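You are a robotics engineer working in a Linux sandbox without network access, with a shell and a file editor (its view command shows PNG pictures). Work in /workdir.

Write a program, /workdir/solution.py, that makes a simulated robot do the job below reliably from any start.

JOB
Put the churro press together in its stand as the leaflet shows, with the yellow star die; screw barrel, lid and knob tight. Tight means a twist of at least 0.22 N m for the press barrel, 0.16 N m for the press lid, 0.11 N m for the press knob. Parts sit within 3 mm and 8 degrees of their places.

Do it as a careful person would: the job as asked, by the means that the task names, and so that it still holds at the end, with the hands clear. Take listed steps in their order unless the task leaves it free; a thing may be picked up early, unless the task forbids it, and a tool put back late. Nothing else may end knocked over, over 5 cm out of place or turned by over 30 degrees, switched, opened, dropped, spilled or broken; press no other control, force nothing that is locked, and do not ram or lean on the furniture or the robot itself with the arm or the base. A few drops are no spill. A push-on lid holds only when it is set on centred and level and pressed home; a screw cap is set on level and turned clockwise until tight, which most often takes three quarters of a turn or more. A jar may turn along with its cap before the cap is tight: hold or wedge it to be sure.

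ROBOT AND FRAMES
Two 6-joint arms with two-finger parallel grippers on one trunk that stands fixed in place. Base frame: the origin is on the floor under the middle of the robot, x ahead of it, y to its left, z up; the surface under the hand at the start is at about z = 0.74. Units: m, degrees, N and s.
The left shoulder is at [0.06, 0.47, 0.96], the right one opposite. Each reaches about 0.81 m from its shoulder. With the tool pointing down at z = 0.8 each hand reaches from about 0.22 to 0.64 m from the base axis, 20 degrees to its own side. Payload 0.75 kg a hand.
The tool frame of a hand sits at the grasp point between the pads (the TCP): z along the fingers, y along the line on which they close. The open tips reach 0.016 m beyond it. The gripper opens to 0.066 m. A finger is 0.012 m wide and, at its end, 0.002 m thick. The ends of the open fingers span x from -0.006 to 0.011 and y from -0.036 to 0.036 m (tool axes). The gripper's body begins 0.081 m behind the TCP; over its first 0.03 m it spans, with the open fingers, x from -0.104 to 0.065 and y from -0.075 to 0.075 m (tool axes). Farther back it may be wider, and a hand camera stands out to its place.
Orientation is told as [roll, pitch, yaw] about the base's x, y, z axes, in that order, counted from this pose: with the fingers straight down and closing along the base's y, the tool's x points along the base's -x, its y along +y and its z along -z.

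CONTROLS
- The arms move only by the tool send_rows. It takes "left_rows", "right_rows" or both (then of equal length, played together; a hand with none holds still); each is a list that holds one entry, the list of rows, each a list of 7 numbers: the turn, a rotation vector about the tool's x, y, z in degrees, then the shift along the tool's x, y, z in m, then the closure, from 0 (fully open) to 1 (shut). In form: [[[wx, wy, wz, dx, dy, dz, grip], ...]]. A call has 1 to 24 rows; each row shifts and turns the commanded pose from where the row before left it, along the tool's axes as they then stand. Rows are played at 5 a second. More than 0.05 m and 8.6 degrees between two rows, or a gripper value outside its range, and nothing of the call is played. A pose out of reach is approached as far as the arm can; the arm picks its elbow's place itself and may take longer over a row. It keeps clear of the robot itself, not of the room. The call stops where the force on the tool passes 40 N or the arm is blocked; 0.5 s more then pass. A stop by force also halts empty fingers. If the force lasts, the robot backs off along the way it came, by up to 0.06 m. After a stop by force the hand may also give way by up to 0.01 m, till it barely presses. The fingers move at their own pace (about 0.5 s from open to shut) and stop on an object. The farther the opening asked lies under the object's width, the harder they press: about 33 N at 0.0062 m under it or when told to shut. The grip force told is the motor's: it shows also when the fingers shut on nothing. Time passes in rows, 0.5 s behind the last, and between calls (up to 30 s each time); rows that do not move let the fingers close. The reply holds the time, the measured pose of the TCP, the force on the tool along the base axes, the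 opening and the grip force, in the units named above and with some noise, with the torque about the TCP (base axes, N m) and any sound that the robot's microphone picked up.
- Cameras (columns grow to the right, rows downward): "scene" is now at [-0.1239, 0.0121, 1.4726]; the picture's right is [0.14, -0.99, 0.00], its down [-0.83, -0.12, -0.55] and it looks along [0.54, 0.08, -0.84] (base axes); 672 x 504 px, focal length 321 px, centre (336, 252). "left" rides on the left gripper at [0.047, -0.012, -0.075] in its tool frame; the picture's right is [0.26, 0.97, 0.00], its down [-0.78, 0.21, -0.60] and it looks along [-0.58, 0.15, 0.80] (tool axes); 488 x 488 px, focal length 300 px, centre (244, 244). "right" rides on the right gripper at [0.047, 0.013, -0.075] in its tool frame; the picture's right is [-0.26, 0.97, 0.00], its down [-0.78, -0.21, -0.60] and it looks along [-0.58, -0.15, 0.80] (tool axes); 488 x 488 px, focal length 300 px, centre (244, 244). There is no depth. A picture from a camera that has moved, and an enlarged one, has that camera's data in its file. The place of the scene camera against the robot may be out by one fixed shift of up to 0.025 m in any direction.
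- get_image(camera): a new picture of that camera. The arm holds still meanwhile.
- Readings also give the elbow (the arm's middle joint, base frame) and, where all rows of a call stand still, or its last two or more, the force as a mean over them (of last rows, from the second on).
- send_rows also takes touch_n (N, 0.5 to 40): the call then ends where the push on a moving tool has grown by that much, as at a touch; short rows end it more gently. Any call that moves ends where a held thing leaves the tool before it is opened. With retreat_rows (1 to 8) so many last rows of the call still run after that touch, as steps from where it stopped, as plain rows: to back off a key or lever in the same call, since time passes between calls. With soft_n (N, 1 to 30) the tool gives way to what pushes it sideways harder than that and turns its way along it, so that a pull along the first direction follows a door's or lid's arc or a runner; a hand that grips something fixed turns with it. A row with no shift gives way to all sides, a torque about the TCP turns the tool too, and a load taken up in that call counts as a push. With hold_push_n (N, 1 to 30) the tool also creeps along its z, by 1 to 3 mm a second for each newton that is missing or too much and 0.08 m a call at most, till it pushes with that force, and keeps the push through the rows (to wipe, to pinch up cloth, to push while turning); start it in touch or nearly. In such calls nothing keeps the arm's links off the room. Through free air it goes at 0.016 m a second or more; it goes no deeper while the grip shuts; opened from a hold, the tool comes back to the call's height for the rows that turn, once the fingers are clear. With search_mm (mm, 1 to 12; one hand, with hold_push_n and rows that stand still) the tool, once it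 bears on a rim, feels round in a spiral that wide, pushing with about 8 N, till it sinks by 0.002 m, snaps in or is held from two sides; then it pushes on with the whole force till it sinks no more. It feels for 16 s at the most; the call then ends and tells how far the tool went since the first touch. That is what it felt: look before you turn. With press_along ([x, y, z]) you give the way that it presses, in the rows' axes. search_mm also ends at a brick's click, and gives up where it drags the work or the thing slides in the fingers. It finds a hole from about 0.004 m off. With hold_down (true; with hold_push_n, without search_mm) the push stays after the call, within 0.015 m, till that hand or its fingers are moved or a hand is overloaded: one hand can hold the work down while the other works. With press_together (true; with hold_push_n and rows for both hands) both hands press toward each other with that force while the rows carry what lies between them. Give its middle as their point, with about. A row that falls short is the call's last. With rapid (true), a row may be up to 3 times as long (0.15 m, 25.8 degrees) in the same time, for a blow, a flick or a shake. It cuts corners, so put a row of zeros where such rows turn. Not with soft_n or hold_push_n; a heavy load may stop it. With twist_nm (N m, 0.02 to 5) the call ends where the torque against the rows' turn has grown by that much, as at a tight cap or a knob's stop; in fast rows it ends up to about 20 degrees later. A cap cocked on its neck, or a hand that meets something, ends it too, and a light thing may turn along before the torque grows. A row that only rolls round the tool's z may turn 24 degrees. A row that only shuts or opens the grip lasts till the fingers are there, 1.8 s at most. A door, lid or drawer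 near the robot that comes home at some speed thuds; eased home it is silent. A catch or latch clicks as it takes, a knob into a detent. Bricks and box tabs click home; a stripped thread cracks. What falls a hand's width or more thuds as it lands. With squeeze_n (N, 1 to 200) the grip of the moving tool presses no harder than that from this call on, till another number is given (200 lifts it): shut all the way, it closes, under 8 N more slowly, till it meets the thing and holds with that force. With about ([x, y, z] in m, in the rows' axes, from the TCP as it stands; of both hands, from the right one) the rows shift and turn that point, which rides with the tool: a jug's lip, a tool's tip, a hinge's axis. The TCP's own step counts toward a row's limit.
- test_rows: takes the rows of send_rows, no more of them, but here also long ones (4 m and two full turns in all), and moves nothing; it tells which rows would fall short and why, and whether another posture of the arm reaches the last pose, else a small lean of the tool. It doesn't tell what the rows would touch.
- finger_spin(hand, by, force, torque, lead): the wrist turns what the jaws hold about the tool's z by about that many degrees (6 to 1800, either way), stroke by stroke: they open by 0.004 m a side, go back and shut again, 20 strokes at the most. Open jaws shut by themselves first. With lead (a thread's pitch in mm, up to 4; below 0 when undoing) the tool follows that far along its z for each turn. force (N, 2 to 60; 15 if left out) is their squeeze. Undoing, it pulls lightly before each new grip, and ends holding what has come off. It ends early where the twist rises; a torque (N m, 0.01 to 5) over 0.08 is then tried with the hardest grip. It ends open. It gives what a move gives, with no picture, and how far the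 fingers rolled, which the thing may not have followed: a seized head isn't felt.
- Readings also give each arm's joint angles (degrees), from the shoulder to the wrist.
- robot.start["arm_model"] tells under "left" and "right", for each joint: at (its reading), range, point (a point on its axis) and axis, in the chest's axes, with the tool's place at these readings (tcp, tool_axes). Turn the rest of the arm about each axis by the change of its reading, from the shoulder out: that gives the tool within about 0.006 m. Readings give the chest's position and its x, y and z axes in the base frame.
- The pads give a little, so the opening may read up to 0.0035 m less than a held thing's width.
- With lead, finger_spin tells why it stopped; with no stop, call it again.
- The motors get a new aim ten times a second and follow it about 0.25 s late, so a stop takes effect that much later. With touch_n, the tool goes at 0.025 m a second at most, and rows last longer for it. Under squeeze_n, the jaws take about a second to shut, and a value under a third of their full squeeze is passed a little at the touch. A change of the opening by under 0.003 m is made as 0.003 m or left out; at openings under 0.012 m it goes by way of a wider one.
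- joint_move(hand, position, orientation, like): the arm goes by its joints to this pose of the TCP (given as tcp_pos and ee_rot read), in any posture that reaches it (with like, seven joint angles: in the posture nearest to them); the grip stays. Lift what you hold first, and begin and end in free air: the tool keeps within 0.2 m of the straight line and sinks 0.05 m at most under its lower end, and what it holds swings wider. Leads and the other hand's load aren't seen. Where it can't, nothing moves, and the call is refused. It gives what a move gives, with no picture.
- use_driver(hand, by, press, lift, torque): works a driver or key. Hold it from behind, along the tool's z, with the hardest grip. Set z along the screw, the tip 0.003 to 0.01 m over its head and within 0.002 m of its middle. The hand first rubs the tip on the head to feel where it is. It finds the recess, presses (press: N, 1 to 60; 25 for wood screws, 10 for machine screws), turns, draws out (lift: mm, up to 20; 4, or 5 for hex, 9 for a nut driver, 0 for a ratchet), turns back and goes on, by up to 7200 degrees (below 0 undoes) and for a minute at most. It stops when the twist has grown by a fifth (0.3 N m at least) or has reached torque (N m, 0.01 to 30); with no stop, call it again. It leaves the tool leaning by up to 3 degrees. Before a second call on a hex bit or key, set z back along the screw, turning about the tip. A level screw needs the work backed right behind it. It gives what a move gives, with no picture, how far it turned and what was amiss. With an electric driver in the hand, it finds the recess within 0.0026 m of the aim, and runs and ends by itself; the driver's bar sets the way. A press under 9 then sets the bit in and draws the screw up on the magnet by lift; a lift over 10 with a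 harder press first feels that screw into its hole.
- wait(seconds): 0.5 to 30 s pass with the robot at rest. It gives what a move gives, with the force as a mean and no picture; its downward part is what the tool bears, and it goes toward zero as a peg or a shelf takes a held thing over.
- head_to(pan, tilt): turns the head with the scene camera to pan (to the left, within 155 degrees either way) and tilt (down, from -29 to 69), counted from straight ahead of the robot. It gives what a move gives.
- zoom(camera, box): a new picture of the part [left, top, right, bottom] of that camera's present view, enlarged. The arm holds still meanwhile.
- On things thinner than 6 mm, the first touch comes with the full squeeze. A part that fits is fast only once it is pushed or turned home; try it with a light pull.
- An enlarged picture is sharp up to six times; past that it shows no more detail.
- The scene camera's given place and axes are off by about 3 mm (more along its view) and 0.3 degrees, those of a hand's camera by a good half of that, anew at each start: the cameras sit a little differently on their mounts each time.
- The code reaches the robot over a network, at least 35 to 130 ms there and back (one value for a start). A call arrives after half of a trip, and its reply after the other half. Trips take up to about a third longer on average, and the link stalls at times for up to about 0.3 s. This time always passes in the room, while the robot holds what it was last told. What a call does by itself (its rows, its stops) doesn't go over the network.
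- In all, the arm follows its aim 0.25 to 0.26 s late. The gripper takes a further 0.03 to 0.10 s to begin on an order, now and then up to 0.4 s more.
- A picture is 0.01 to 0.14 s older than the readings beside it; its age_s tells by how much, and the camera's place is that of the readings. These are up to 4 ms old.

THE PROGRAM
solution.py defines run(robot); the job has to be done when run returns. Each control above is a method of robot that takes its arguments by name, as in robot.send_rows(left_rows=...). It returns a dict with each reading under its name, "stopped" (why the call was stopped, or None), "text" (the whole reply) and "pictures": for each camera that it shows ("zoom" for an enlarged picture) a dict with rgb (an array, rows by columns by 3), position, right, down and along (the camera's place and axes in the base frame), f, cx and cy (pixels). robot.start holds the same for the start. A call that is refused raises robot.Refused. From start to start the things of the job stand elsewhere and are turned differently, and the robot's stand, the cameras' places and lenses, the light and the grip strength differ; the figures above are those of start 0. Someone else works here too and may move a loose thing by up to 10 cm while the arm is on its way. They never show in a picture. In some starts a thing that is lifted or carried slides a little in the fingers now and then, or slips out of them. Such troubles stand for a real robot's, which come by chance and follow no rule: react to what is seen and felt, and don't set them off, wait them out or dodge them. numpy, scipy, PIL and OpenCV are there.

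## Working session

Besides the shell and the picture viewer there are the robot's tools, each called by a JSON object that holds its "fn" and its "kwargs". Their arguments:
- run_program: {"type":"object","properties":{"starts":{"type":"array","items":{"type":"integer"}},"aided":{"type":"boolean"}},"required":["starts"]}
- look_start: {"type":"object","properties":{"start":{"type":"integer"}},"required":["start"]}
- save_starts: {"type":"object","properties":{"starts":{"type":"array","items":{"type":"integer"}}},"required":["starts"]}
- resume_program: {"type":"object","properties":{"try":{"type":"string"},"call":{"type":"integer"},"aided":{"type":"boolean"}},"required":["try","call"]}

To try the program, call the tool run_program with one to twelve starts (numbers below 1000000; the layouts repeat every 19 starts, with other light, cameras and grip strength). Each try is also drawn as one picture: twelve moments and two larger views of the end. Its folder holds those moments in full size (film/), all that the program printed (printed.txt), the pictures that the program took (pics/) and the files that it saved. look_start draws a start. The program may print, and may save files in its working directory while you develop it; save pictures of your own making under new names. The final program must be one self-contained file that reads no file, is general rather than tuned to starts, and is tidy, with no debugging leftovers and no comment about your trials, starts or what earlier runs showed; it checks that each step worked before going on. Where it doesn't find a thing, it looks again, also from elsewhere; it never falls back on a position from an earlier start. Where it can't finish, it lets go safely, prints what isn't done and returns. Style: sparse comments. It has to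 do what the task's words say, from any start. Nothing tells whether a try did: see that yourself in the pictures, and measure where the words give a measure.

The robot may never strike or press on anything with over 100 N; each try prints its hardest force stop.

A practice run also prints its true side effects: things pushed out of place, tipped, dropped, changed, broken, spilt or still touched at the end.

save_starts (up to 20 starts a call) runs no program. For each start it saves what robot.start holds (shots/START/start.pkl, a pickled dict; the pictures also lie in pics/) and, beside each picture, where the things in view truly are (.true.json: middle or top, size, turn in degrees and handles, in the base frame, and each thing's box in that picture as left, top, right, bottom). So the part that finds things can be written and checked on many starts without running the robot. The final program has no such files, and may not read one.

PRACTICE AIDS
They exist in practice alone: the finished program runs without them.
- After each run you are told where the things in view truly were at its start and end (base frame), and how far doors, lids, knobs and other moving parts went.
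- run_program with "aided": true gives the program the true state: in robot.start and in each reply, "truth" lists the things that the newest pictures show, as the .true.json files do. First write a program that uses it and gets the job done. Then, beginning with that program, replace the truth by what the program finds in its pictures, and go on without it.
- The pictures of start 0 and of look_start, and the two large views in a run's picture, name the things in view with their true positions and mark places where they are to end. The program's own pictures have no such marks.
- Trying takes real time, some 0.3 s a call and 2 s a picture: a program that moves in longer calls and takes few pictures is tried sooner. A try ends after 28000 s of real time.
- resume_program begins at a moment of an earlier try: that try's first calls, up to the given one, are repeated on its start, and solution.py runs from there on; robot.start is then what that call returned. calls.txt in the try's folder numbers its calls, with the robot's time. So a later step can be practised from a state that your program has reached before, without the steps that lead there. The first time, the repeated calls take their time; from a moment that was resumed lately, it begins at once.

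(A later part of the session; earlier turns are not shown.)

View /workdir/v/a.png

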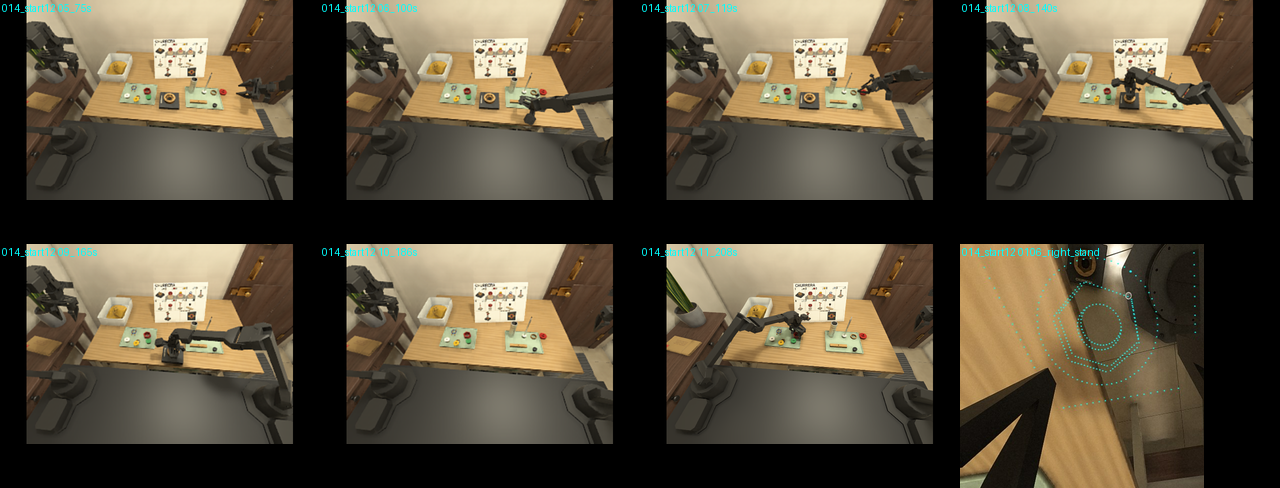

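```bash
cd /workdir && ls . src dev runs && wc -l src/* dev/*.py && cat src/a_geom.py src/b_kin.py src/c_shapes.py
```

```text
.:
dev
pics
runs
shots
solution.py
src
start0
v

dev:
V.pkl
build.py
env0.py
kin0.py
lay.py
lib.py
mont.py
obs0.pkl
par.json
plot.py
shapes0.py
t1.py
t2.py
t3.py
t4.py
t5.py
t6.py
t7.py
t8.py
t8b.py
t9.py
u1.py
u2.py
vis0.py
x1.py
x2.py
x3.py
z_dev.py

runs:
002_start0
003_start0
004_start1
004_start3
005_start1
005_start13
005_start14
005_start18
005_start2
005_start4
006_start1
006_start2
007_start1
008_start2
009_start2
010_start10
010_start18
010_start4
010_start5
011_start10
011_start18
011_start5
012_start10
012_start18
012_start5
013_start10
013_start5
014_start12
014_start14
014_start2
014_start3

src:
a_geom.py
b_kin.py
c_shapes.py
d_vision.py
e_world.py
f_arm.py
g_eyes.py
  125 src/a_geom.py
   78 src/b_kin.py
  154 src/c_shapes.py
  108 src/d_vision.py
  155 src/e_world.py
  223 src/f_arm.py
   85 src/g_eyes.py
    9 dev/build.py
   17 dev/env0.py
  102 dev/kin0.py
   15 dev/lay.py
    5 dev/lib.py
   15 dev/mont.py
   15 dev/plot.py
  116 dev/shapes0.py
   14 dev/t1.py
   17 dev/t2.py
   20 dev/t3.py
   29 dev/t4.py
   11 dev/t5.py
   39 dev/t6.py
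   34 dev/t7.py
   60 dev/t8.py
   61 dev/t8b.py
   20 dev/t9.py
   10 dev/u1.py
   10 dev/u2.py
   91 dev/vis0.py
   81 dev/x1.py
   21 dev/x2.py
   23 dev/x3.py
   65 dev/z_dev.py
 1828 total
"""Assembles the churro press with two arms, guided by edge models of its parts."""
import math
from collections import namedtuple
from functools import cached_property

import cv2
import numpy as np
from scipy import ndimage
from scipy.linalg import block_diag
from scipy.spatial import ConvexHull
from scipy.spatial.distance import cdist
from scipy.spatial.transform import Rotation

MM = 1e-3
DEG = np.pi / 180
TABLE = 0.74
UP = np.array([0.0, 0.0, 1.0])
DOWN = np.diag([-1.0, 1.0, -1.0])
SIDE = {'left': 1, 'right': -1}
OTHER = {'left': 'right', 'right': 'left'}


class Trouble(Exception):
    """A step did not work out."""


# ---------------------------------------------------------------- geometry

def rot(v):
    return cv2.Rodrigues(np.asarray(v, float))[0]


def rotvec(R):
    return Rotation.from_matrix(R).as_rotvec()


def rx(a):
    return rot([a, 0, 0])


def ry(a):
    return rot([0, a, 0])


def rz(a):
    return rot([0, 0, a])


def pose(R=np.eye(3), p=(0, 0, 0)):
    T = np.eye(4)
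    T[:3, :3], T[:3, 3] = R, p
    return T


def inv(T):
    return pose(T[:3, :3].T, -T[:3, :3].T @ T[:3, 3])


def apply(T, P):
    return np.asarray(P) @ T[:3, :3].T + T[:3, 3]


def shifted(T, d):
    return pose(T[:3, :3], T[:3, 3] + d)


def nudged(T, d):
    """T moved in its own axes by d = (shift, rotation vector)."""
    return T @ pose(rot(d[3:]), d[:3])


def offset(A, B):
    """The d with nudged(A, d) == B."""
    D = inv(A) @ B
    return np.concatenate([D[:3, 3], rotvec(D[:3, :3])])


def norm(v):
    return np.linalg.norm(v, axis=-1)


def unit(v):
    v = np.asarray(v, float)
    return v / np.maximum(norm(v), 1e-12)[..., None]


def wrap(a, period=2 * np.pi):
    return (a + period / 2) % period - period / 2


def heading(v):
    return np.arctan2(v[1], v[0])


def swing(a, b):
    """The least rotation that takes direction a to b."""
    c = np.cross(a, b)
    axis = unit(c) if norm(c) > 1e-9 else unit(np.cross(a, [0.6, 0.8, 0.0]))
    return rot(axis * np.arctan2(norm(c), np.dot(a, b)))


def lean(T):
    return np.arccos(np.clip(T[2, 2], -1, 1))


def levelled(T):
    return pose(swing(T[:3, 2], UP) @ T[:3, :3], T[:3, 3])


def blend(A, B, t):
    R = A[:3, :3] @ rot(t * rotvec(A[:3, :3].T @ B[:3, :3]))
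    return pose(R, A[:3, 3] + t * (B[:3, 3] - A[:3, 3]))


def skew(v):
    return np.cross(np.eye(3), np.asarray(v)[..., None, :])


def adjoint(T):
    """Carries a small motion from the axes of T to those of its parent."""
    A = np.kron(np.eye(2), T[:3, :3])
    A[:3, 3:] = skew(T[:3, 3]) @ T[:3, :3]
    return A


# -------------------------------------------------------------- kinematics

SHOULDER = {hand: pose(p=[0.06, 0.47 * s, 0.96]) for hand, s in SIDE.items()}
LINKS = np.array([[0, 0, 0], [0, 0, 0], [0.05955, 0, 0.3], [0.2, 0, 0], [0.1, 0, 0], [0.1047, 0, 0]])
AXES = np.eye(3)[[2, 1, 1, 0, 1, 0]]
TURNS = skew(AXES)
FLANGE = pose(ry(np.pi / 2), [0.095, 0, 0])
LOWEST = np.radians([-150, -60, 30, -160, 20, -166])
HIGHEST = np.radians([150, 66, 168, 160, 118, 166])
OPENING = 0.066
FINGERTIP = 0.016
FINGER = MM * np.array([[x, y, z] for z, xs, thick in ((16, (-6, 7), 2), (-45, (-22, 22), 23), (-82, (-22, 22), 26))
                        for x in xs for y in (0, thick)])
MOUNT = {hand: pose(Rotation.from_matrix([[0.2535 * s, -0.777, -0.5765],
                                          [0.967, 0.204 * s, 0.151 * s],
                                          [0.0, -0.596, 0.803]]).as_matrix(), [0.0476, -0.0125 * s, -0.0758])
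         for hand, s in SIDE.items()}


def frames(q):
    """The six joints' frames and the tool's, seen from the shoulder."""
    q = (np.asarray(q) - [0, 0, np.pi / 2, 0, 0, 0])[..., None, None]
    A = np.zeros(q.shape[:-2] + (4, 4))
    A[..., :3, :3] = np.eye(3) + np.sin(q) * TURNS + (1 - np.cos(q)) * (TURNS @ TURNS)
    A[..., :3, 3], A[..., 3, 3] = LINKS, 1
    F = [A[..., 0, :, :]]
    for i in range(1, 6):
        F.append(F[-1] @ A[..., i, :, :])
    return np.stack(F + [F[-1] @ FLANGE], -3)


def joints(T):
    """The joint angles that give tool poses T, seen from the shoulder."""
    upper, bend, fore = norm(LINKS[2]), np.arctan2(LINKS[2, 0], LINKS[2, 2]), 0.3
    x, y, z = np.moveaxis(T[..., :3, 3] - (LINKS[5, 0] + FLANGE[0, 3]) * T[..., :3, 2], -1, 0)
    span = np.sqrt(x * x + y * y + z * z)
    rise = np.arccos(np.clip((upper ** 2 + span ** 2 - fore ** 2) / (2 * upper * span), -1, 1))
    elbow = np.arccos(np.clip((span ** 2 - upper ** 2 - fore ** 2) / (2 * upper * fore), -1, 1))
    q = np.stack([np.arctan2(y, x), np.arctan2(np.hypot(x, y), z) - rise - bend, elbow + bend] + 3 * [0 * x], -1)
    M = np.swapaxes(frames(q)[..., 2, :3, :3], -1, -2) @ T[..., :3, :3] @ FLANGE[:3, :3].T
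    q[..., 3] = np.arctan2(M[..., 1, 0], -M[..., 2, 0])
    q[..., 4] = np.arccos(np.clip(M[..., 0, 0], -1, 1))
    q[..., 5] = np.arctan2(M[..., 0, 1], M[..., 0, 2])
    return q


def leeway(q):
    """How far the joints are from their limits; below 0 where a pose is out of reach."""
    return np.minimum(q - LOWEST, HIGHEST - q).min(-1)


def jacobian(F, point):
    axes = np.einsum('ijk,ik->ij', F[:6, :3, :3], AXES)
    return np.c_[np.cross(axes, point - F[:6, :3, 3]), axes].T


def hand_balls(opening):
    """Balls (x, y, z, radius) that cover the gripper, in the tool's frame."""
    tip, root = FINGER[:4], FINGER[4:8]
    corners = np.array([tip + t * (root - tip) for t in (0, 0.07, 0.15, 0.25, 0.37, 0.5, 0.65, 0.82, 1, 1.2)])
    finger = np.concatenate([corners, (corners[:, :2] + corners[:, 2:]) / 2], 1).reshape(-1, 3)
    finger = np.c_[finger + [0, opening / 2, 0], np.zeros(len(finger))]
    rail = [[x, y, -0.1, 0.022] for x in (-0.014, 0.014) for y in np.linspace(-0.058, 0.058, 6)]
    housing = [[x, y, -0.103, 0.026] for x in (-0.082, -0.055, -0.03, 0.043) for y in (-0.025, 0, 0.025)]
    rest = [[0.05, 0, -0.085, 0.028], [-0.07, 0, -0.135, 0.04], [0, 0, -0.14, 0.05], [0, 0, -0.19, 0.045]]
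    return np.vstack([finger, finger * [1, -1, 1, 1], rail, housing, rest])


def arm_balls(F, balls):
    """The hand's balls and those of the links, for arms with frames F."""
    T = F[..., -1, :, :]
    hand = balls[:, :3] @ np.swapaxes(T[..., :3, :3], -1, -2) + T[..., None, :3, 3]
    shoulder, elbow, wrist = (F[..., i, None, :3, 3] for i in (1, 2, 4))
    t = np.linspace(0, 1, 8)[:, None]
    centres = np.concatenate([hand, elbow + t * (wrist - elbow), elbow + t[1:4] * (shoulder - elbow)], -2)
    return centres, np.r_[balls[:, 3], np.full(11, 0.042)]


# ------------------------------------------------------------------ shapes

def polygon(sides, flats):
    a = (np.arange(sides) + 0.5) * 2 * np.pi / sides
    return np.stack([np.cos(a), np.sin(a)], 1) * flats / 2 / np.cos(np.pi / sides)


def rectangle(x, y):
    return np.array([[x, y], [-x, y], [-x, -y], [x, -y]]) / 2


def faces(section):
    out = unit((np.roll(section, -1, 0) - section)[:, ::-1] * [1, -1])
    return out, (out * section).sum(1)


def outside(section, P):
    """How far points lie outside a section (a radius or a convex polygon)."""
    if np.ndim(section) == 0:
        return np.hypot(P[:, 0], P[:, 1]) - section
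    out, reach = faces(section)
    return (P[:, :2] @ out.T - reach).max(1)


def crossing(section, o, d, grow):
    """Where rays o + t d enter and leave an endless prism."""
    if np.ndim(section) == 0:
        a = np.maximum((d * d).sum(1), 1e-12)
        b = (o * d).sum(1) / a
        root = np.sqrt(np.maximum(b * b - ((o * o).sum(1) - (section + grow) ** 2) / a, 0))
        return -b - root, -b + root
    out, reach = faces(section)
    rate = d @ out.T + 1e-12
    t = (reach + grow - o @ out.T) / rate
    return np.where(rate < 0, t, -9).max(1), np.where(rate > 0, t, 9).min(1)


class Shape:
    """A stack of hollow prisms along z, with the edges that show in pictures. Given in mm."""

    def __init__(self):
        self.solids = []
        self.edges = np.zeros((0, 13))

    def solid(self, section, z0, z1, hole=None):
        self.solids.append((section * MM, z0 * MM, z1 * MM, None if hole is None else hole * MM))
        self.height = max(solid[2] for solid in self.solids)
        self.radius = max(np.max(norm(np.atleast_1d(solid[0]))) for solid in self.solids)
        return self

    def edge(self, P, along, radius=0, first=0, second=0):
        """Points of an edge, rounded by radius between the normals of its two faces."""
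        columns = [P * MM, along + 0 * P, first + 0 * P, second + 0 * P, np.full((len(P), 1), radius * MM)]
        self.edges = np.vstack([self.edges, np.hstack(columns)])
        return self

    def rim(self, section, z, n, radius=0):
        if np.ndim(section) == 0:
            a = np.linspace(0, 2 * np.pi, n, endpoint=False)
            out = np.stack([np.cos(a), np.sin(a), 0 * a], 1)
            return self.edge(out * (section - radius) + UP * (z - radius), np.cross(UP, out), radius, out, UP)
        corners = np.c_[section, np.full(len(section), z)]
        t = np.linspace(0.07, 0.93, n)[:, None]
        for A, B in zip(corners, np.roll(corners, -1, 0)):
            out = unit(np.cross(B - A, UP))
            self.edge(A + t * (B - A) - radius * (out + UP), unit(B - A), radius, out, UP)
        return self

    def wall(self, section, z0, z1, n):
        Z = np.linspace(z0, z1, n + 2)[1:-1, None] * UP
        if np.ndim(section) == 0:
            return self.edge(Z, UP, section).edge(Z, -UP, section)
        for corner in section:
            self.edge(Z + [*corner, 0], UP)
        return self

    def distance(self, P):
        least = np.full(len(P), 9.0)
        for section, z0, z1, hole in self.solids:
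            side = outside(section, P) if hole is None else np.maximum(outside(section, P), -outside(hole, P))
            end = np.maximum(z0 - P[:, 2], P[:, 2] - z1)
            least = np.minimum(least, np.where((side > 0) & (end > 0), np.hypot(side, end), np.maximum(side, end)))
        return least

    def hides(self, P, eye, grow=-0.15 * MM):
        d = eye - P
        hidden = np.zeros(len(P), bool)
        for section, z0, z1, hole in self.solids:
            a, b = crossing(section, P[:, :2], d[:, :2], grow)
            t = (np.array([[z0 - grow], [z1 + grow]]) - P[:, 2]) / (d[:, 2] + 1e-12)
            a, b = np.maximum(np.maximum(a, t.min(0)), 0), np.minimum(np.minimum(b, t.max(0)), 1)
            hit = b > a
            if hole is not None:
                c, e = crossing(hole, P[:, :2], d[:, :2], -grow)
                hit &= (c > a) | (e < b)
            hidden |= hit
        return hidden

    def outline(self, eye):
        """The edge points that show from eye, and their directions."""
        P, along, first, second, radius = np.split(self.edges, [3, 6, 9, 12], 1)
        view = eye - P
        view = view - along * (view * along).sum(1)[:, None]
        n = unit(np.cross(along, view))
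        n *= np.where((n * (first + second)).sum(1) < 0, -1, 1)[:, None]
        s = np.minimum(radius / np.maximum(norm(view), 1e-9)[:, None], 1)
        n = n * np.sqrt(1 - s * s) + unit(view) * s
        P = P + radius * n
        ok = (radius[:, 0] == 0) | (((n * first).sum(1) >= 0) & ((n * second).sum(1) >= 0))
        ok &= ~self.hides(P, eye)
        return P[ok], along[ok]

    def skin(self):
        """Points all over the outside."""
        rings = []
        for section, z0, z1, _ in self.solids:
            if np.ndim(section) == 0:
                round_it = unit(polygon(16, 1)) * section
            else:
                round_it = np.vstack([section + t * (np.roll(section, 1, 0) - section) for t in np.arange(6) / 6])
            for z in np.linspace(z0, z1, 2 + int((z1 - z0) / 0.025)):
                rings.append(np.c_[round_it, np.full(len(round_it), z)])
        return np.vstack(rings)


def model_parts():
    nut, socket, plank = polygon(6, 51), polygon(6, 52.15), rectangle(119.7, 21.8)
    return {
        'stand': Shape().solid(rectangle(137.2, 137.2), 0, 26.6).solid(40, 27, 39.75, 15.7)
        .solid(40, 38.75, 50.6, socket).rim(rectangle(140, 140), 28, 20, 4).rim(40, 50.6, 64).rim(40, 28, 64)
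        .wall(40, 28, 50.6, 8).rim(socket, 50.6, 12).rim(socket, 39.75, 12).rim(15.7, 39.75, 40).rim(15.7, 28, 40),
        'ring': Shape().solid(nut, 0, 2.9, 13.9).solid(nut, 0, 23.8, 21.06).rim(nut, 23.8, 12).rim(nut, 0, 12)
        .wall(nut, 0, 23.8, 8).rim(21.06, 23.8, 64).rim(13.9, 2.9, 40).rim(13.9, 0, 40).rim(21.06, 2.9, 40),
        'die': Shape().solid(20.4, 9.7, 17.8).solid(11, 0, 17.8).rim(20.4, 17.8, 64).rim(20.4, 9.7, 64)
        .wall(20.4, 9.7, 17.8, 3).rim(11, 0, 32).wall(11, 0, 9.7, 4),
        'seal': Shape().solid(20.35, 0, 3.7, 17.43).rim(20.35, 3.7, 64).rim(20.35, 0, 64).rim(17.43, 3.7, 64)
        .rim(17.43, 0, 64),
        'barrel': Shape().solid(20.5, 0, 12, 19).solid(21.47, 10, 129.5, 19).solid(23.55, 116, 128, 19)
        .rim(19, 129.5, 64).rim(22.6, 129.5, 64).wall(23.55, 116, 128, 5).wall(21.47, 12, 116, 30).rim(20.5, 0, 64),
        'piston': Shape().solid(16.9, 0, 16.3).solid(5.3, 0, 171).solid(2.92, 0, 195).rim(16.9, 16.3, 64)
        .rim(16.9, 0, 64).wall(16.9, 0, 16.3, 8).wall(5.3, 16.3, 171, 60).rim(5.3, 171, 24).wall(2.92, 171, 195, 12)
        .rim(2.92, 195, 16).rim(5.3, 16.3, 24),
        'lid': Shape().solid(27.9, 0, 13.5, 6.42).solid(11.9, 12.5, 21.5, 6.42).rim(27.9, 13.5, 64).rim(27.9, 0, 64)
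        .wall(27.9, 0, 13.5, 4).rim(11.9, 21.5, 40).rim(11.9, 13.5, 40).rim(6.42, 21.5, 32),
        'bar': Shape().solid(plank, 0, 15.5, 3.55).rim(plank, 15.5, 20).rim(plank, 0, 20).wall(plank, 0, 15.5, 4)
        .rim(3.55, 15.5, 24),
        'knob': Shape().solid(14.1, 14.1, 23.4).solid(14.85, 14.1, 22).solid(9.4, 0, 16).rim(14.85, 24.2, 64, 2.2)
        .rim(14.85, 14.1, 64).wall(14.85, 14.1, 22, 4).rim(9.4, 0, 40).wall(9.4, 0, 14.1, 5),
    }


SHAPES = model_parts()
```

```bash
cd /workdir && cat src/d_vision.py src/e_world.py
```

```text
# ---------------------------------------------------------------- pictures

FRAME = {'scene': np.array([672, 504]), 'left': np.array([488, 488]), 'right': np.array([488, 488])}
FINGER_FACES = np.unique(ConvexHull(FINGER).equations.round(6), axis=0)
Fit = namedtuple('Fit', 'T info score share')


def fingers_hide(P, eye, opening):
    """Which points the fingers hide from eye, all in the tool's frame."""
    hidden = np.zeros(len(P), bool)
    for side in (1, -1):
        A, B = (X * [1, side, 1] - [0, opening / 2, 0] for X in (P, eye))
        rate = (B - A) @ FINGER_FACES[:, :3].T + 1e-12
        t = (1.5 * MM - FINGER_FACES[:, 3] - A @ FINGER_FACES[:, :3].T) / rate
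        hidden |= np.where(rate < 0, t, 0).max(1).clip(0) < np.where(rate > 0, t, 1).min(1).clip(None, 1)
    return hidden


def balls_hide(P, eye, centres, radii):
    rays, C = unit(P - eye), centres - eye
    along = np.clip(rays @ C.T, 0, norm(P - eye)[:, None])
    return (norm(C - along[..., None] * rays[:, None]) < radii).any(1)


class Picture:
    """A picture with its edges. Poses and points are in the camera's frame."""

    def __init__(self, data):
        self.rgb = np.asarray(data['rgb'], np.uint8)
        self.f, self.centre = data['f'], np.array([data['cx'], data['cy']]) - 0.5
        self.size = np.array(self.rgb.shape[1::-1])
        r, g, b = cv2.split(cv2.GaussianBlur(np.sqrt(self.rgb.astype(np.float32) / 255 + 0.02), (0, 0), 0.9))
        tones = cv2.merge([(r + g + b) / 3, r - g, 0.4 * (r + g) - 0.8 * b])
        self.gx, self.gy = cv2.Sobel(tones, -1, 1, 0) / 8, cv2.Sobel(tones, -1, 0, 1) / 8

    def pixels(self, P):
        return self.centre + self.f * P[..., :2] / np.maximum(P[..., 2:], 1e-3)

    def inside(self, uv, border=3):
        return ((uv > border) & (uv < self.size - 1 - border)).all(-1)

    @cached_property
    def edge_maps(self):
        """Blurred edge strength in twelve directions."""
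        xx, xy, yy = ((a * b).sum(-1) for a, b in ((self.gx, self.gx), (self.gx, self.gy), (self.gy, self.gy)))
        maps = []
        for k in range(12):
            c, s = math.cos(k * math.pi / 12), math.sin(k * math.pi / 12)
            across = np.maximum(xx * c * c + 2 * xy * c * s + yy * s * s, 0)
            e = np.maximum(np.sqrt(across) - 1.5 * np.sqrt(np.maximum(xx + yy - across, 0)) - 0.002, 0)
            maps.append(cv2.GaussianBlur(cv2.dilate(e / (e + 0.012), np.ones((5, 5))), (0, 0), 2.5))
        return np.array(maps)

    def outline(self, shape, T, hidden):
        """Visible edge points, their pixels and normals, and their share of the whole outline."""
        P, along = shape.outline(inv(T)[:3, 3])
        Q = apply(T, P)
        uv = self.pixels(Q)
        normals = unit(self.pixels(Q + 1e-4 * along @ T[:3, :3].T) - uv)[:, ::-1] * [1, -1]
        ok = self.inside(uv) & ~hidden(Q)
        return P[ok], uv[ok], normals[ok], ok.sum() / max(len(ok), 1)

    def slide(self, shape, T, hidden, reach):
        """Moves a pose across the picture, by reach pixels at most, to where its outline fits best."""
        P, uv, normals, _ = self.outline(shape, T, hidden)
        if len(P) < 12:
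            return T
        maps = np.pad(self.edge_maps, ((0, 0), (reach, reach), (reach, reach)))
        bins = np.round(heading(normals.T) / np.pi * 12).astype(int) % 12
        votes = sum(maps[k, v:v + 2 * reach + 1, u:u + 2 * reach + 1] for (u, v), k in zip(uv.round().astype(int), bins))
        v, u = np.unravel_index(votes.argmax(), votes.shape)
        return shifted(T, np.array([u - reach, v - reach, 0]) * apply(T, P)[:, 2].mean() / self.f)

    def nearest_edges(self, uv, normals, reach):
        """How far along its normal each point finds an edge, and how surely."""
        s = np.arange(-reach - 0.5, reach + 0.6, 0.5)
        line = (uv[:, None] + normals[:, None] * s[None, :, None]).astype(np.float32)
        gx, gy = (cv2.remap(g, line, None, cv2.INTER_CUBIC) for g in (self.gx, self.gy))
        nx, ny = normals[:, None, :1], normals[:, None, 1:]
        E = np.maximum(norm(gx * nx + gy * ny) - norm(gx * ny - gy * nx), 0)
        mid = E[:, 1:-1]
        peaks = ((mid >= E[:, :-2]) & (mid > E[:, 2:])) * mid / (mid + 0.03) * np.exp(-(s[1:-1] / reach) ** 2)
        j = peaks.argmax(1) + 1
        a, b, c = (E[np.arange(len(j)), j + k] for k in (-1, 0, 1))
        away = s[j] + 0.25 * np.clip((a - c) / np.minimum(a - 2 * b + c, -1e-9), -1, 1)
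        return away, (peaks.max(1) > 0) * b * b / (b * b + 0.007 ** 2)

    def fit(self, shape, T, hidden, doubt, reaches=(12, 8, 6, 4, 3, 2, 2)):
        """Pulls a pose, of covariance doubt, onto the edges near its outline."""
        first, stiffness = T, np.linalg.inv(doubt)
        for reach in reaches:
            P, uv, normals, share = self.outline(shape, T, hidden)
            if len(P) < 16:
                return Fit(T, np.zeros((6, 6)), 0.0, 0.0)
            away, sure = self.nearest_edges(uv, normals, reach)
            Q = apply(T, P)
            g = np.c_[normals, -(normals * Q[:, :2]).sum(1) / Q[:, 2]] * (self.f / Q[:, 2:]) @ T[:3, :3]
            J = np.c_[g, np.cross(P, g)]
            noise = np.hypot(0.35, 0.08 * MM * self.f / Q[:, 2].mean())
            pull, d = stiffness @ offset(T, first), np.zeros(6)
            for _ in range(4):
                w = sure / (1 + ((away - J @ d) / (0.3 * reach + 0.1)) ** 2) ** 2 * min(1, 30 / len(P)) / noise ** 2
                info = (J.T * w) @ J
                d = np.linalg.solve(info + stiffness, (J.T * w) @ away + pull)
            T = nudged(T, d)
        return Fit(T, info, float((sure * (abs(away - J @ d) < 2.5 * noise + 0.2)).mean()), share)


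# ------------------------------------------------------------- world model

def covariance(mm, degrees, R=np.eye(3)):
    """Of a pose with axes R, from its doubt along and about its parent's axes."""
    sd = np.r_[np.ones(3) * mm * MM, np.ones(3) * degrees * DEG]
    A = np.kron(np.eye(2), R)
    return A.T @ np.diag(sd ** 2) @ A


class Sight:
    """A part's pose as one camera saw it, linearised about the present estimate."""

    def __init__(self, eye, thing, fit):
        self.eye, self.thing, self.T, self.at = eye, thing, fit.T, None
        ray = np.r_[0.002 * inv(fit.T)[:3, 3], 0, 0, 0]
        floor = covariance(0.15, 0.12) + np.outer(ray, ray)
        self.info = np.linalg.inv(np.linalg.inv(fit.info + 1e-2 * np.eye(6)) + floor)

    def error(self, world):
        if self.at is None or abs(world.x[self.index] - self.at).max() > 0.002:
            T, self.J, self.index = world.predict(self.eye, self.thing)
            self.miss, self.at = offset(self.T, T), world.x[self.index]
        return self.miss + self.J @ (world.x[self.index] - self.at)


class World:
    """Where the parts are, and how arms and cameras differ from their readings, fitted to all sightings."""

    def __init__(self):
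        self.x, self.cov, self.prior = np.zeros(0), np.zeros((0, 0)), np.zeros((0, 0))
        self.slot, self.guess, self.sights = {}, [], []
        self.holder, self.fixtures = {}, {}
        self.q, self.opening = {}, {}
        for hand in SIDE:
            self.unknown((hand, 'joints'), None, np.diag(np.radians([1.2, 0.8, 0.8, 3, 2, 3]) ** 2))
            self.unknown((hand, 'base'), SHOULDER[hand], covariance([3, 3, 2], [0.35, 0.35, 0.01]))
            self.unknown(hand, MOUNT[hand], covariance(1.8, 0.2))

    def read(self, reply):
        for hand in SIDE:
            R = Rotation.from_euler('xyz', reply[hand + '_ee_rot'], degrees=True).as_matrix() @ DOWN
            self.q[hand] = joints(inv(SHOULDER[hand]) @ pose(R, reply[hand + '_tcp_pos']))
            self.opening[hand] = reply[hand + '_gripper_width']

    def unknown(self, key, T, cov):
        self.slot[key] = len(self.guess)
        self.guess.append(T)
        self.x = np.r_[self.x, np.zeros(6)]
        self.cov, self.prior = block_diag(self.cov, cov), block_diag(self.prior, np.linalg.inv(cov))

    def put(self, name, T, mm, degrees, holder=None):
        """From now on the part is about at T, in the room or in the holder's frame."""
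        self.holder[name] = holder
        self.unknown(name, T, covariance(mm, degrees, T[:3, :3]))

    def value(self, slot):
        return nudged(self.guess[slot], self.x[6 * slot:6 * slot + 6])

    def local(self, key):
        return self.value(self.slot[key])

    def zeros(self, hand):
        return self.x.reshape(-1, 6)[self.slot[hand, 'joints']]

    def links(self, hand, q=None):
        return self.local((hand, 'base')) @ frames((self.q[hand] if q is None else q) + self.zeros(hand))

    def tool(self, hand, q=None):
        return self.links(hand, q)[..., -1, :, :]

    def joints(self, hand, T):
        return joints(inv(self.local((hand, 'base'))) @ T) - self.zeros(hand)

    def carrier(self, key):
        hand = key if key in SIDE else self.holder.get(key)
        return self.slot[key], hand, self.q.get(hand)

    def pose(self, key):
        """Of a part or a camera, in the room."""
        slot, hand, q = self.carrier(key)
        return self.tool(hand, q) @ self.value(slot) if hand else self.value(slot)

    def held(self, hand):
        return next((name for name, holder in self.holder.items() if holder == hand), None)

    def chain(self, slot, hand, q):
        T, motions = self.value(slot), {}
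        if hand:
            F = self.links(hand, q)
            T = F[-1] @ T
            motions = {self.slot[hand, 'base']: adjoint(self.local((hand, 'base'))),
                       self.slot[hand, 'joints']: jacobian(F, np.zeros(3))}
        return T, {**motions, slot: adjoint(T)}

    def predict(self, eye, thing):
        """A thing's pose in a camera's frame, and its derivative by the unknowns at index."""
        (C, ours), (T, its) = self.chain(*eye), self.chain(*thing)
        slots = sorted({*ours, *its})
        J = adjoint(inv(T)) @ np.hstack([its.get(k, 0) - ours.get(k, 0) for k in slots])
        return inv(C) @ T, J, (6 * np.array(slots)[:, None] + np.arange(6)).ravel()

    def expect(self, camera, name, q=None):
        eye = self.carrier(camera) if q is None else (self.slot[camera], camera, q)
        T, J, index = self.predict(eye, self.carrier(name))
        return T, J @ self.cov[np.ix_(index, index)] @ J.T

    def surprise(self, camera, name, fit):
        sight = Sight(self.carrier(camera), self.carrier(name), fit)
        miss = sight.error(self)
        return miss @ np.linalg.solve(self.expect(camera, name)[1] + np.linalg.inv(sight.info), miss)

    def learn(self, camera, name, fit):
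        self.sights.append(Sight(self.carrier(camera), self.carrier(name), fit))
        for round_ in range(3):
            H, g = self.prior.copy(), self.prior @ self.x
            for sight in self.sights:
                miss = sight.error(self)
                new = round_ == 0 and sight is self.sights[-1]
                A = sight.J.T @ sight.info / (1 if new else 1 + miss @ sight.info @ miss / 15)
                H[np.ix_(sight.index, sight.index)] += A @ sight.J
                g[sight.index] += A @ miss
            self.x = self.x - np.linalg.solve(H, g)
        self.cov = np.linalg.inv(H)

    def bodies(self, skip=()):
        parts = [(SHAPES[name], self.pose(name)) for name in self.holder if name not in skip]
        return parts + [body for name, body in self.fixtures.items() if name not in skip]

    def room(self, centres, radii, skip=()):
        """The least distance, up to 5 cm, from each set of balls to the things in the room."""
        P = centres.reshape(-1, 3)
        r = np.broadcast_to(radii, centres.shape[:-1]).ravel()
        least = np.minimum(P[:, 2] - r - TABLE, 0.05)
        for shape, T in self.bodies(skip):
            middle, size = apply(T, UP * shape.height / 2), np.hypot(shape.radius, shape.height / 2) + 0.05
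            near = np.flatnonzero(abs(P[:, 1] - middle[1]) < size + r)
            near = near[norm(P[near] - middle) < size + r[near]]
            least[near] = np.minimum(least[near], shape.distance(apply(inv(T), P[near])) - r[near])
        return least.reshape(centres.shape[:-1]).min(-1)

    def screen(self, camera, skip):
        """A function that tells which points, in the camera's frame, something else hides."""
        C = self.pose(camera)
        bodies = [(shape, inv(T) @ C) for shape, T in self.bodies(skip) if not getattr(shape, 'zone', False)]
        hands = [(inv(self.tool(hand)) @ C, self.opening[hand]) for hand in SIDE]
        arms = [arm_balls(self.links(hand), hand_balls(0)) for hand in SIDE if hand != camera]

        def hidden(Q):
            masks = [shape.hides(apply(M, Q), M[:3, 3], 0.2 * MM) for shape, M in bodies]
            masks += [fingers_hide(apply(M, Q), M[:3, 3], opening) for M, opening in hands]
            masks += [balls_hide(apply(C, Q), C[:3, 3], centres[r > 0], r[r > 0]) for centres, r in arms]
            return np.any(masks, 0)
        return hidden
```

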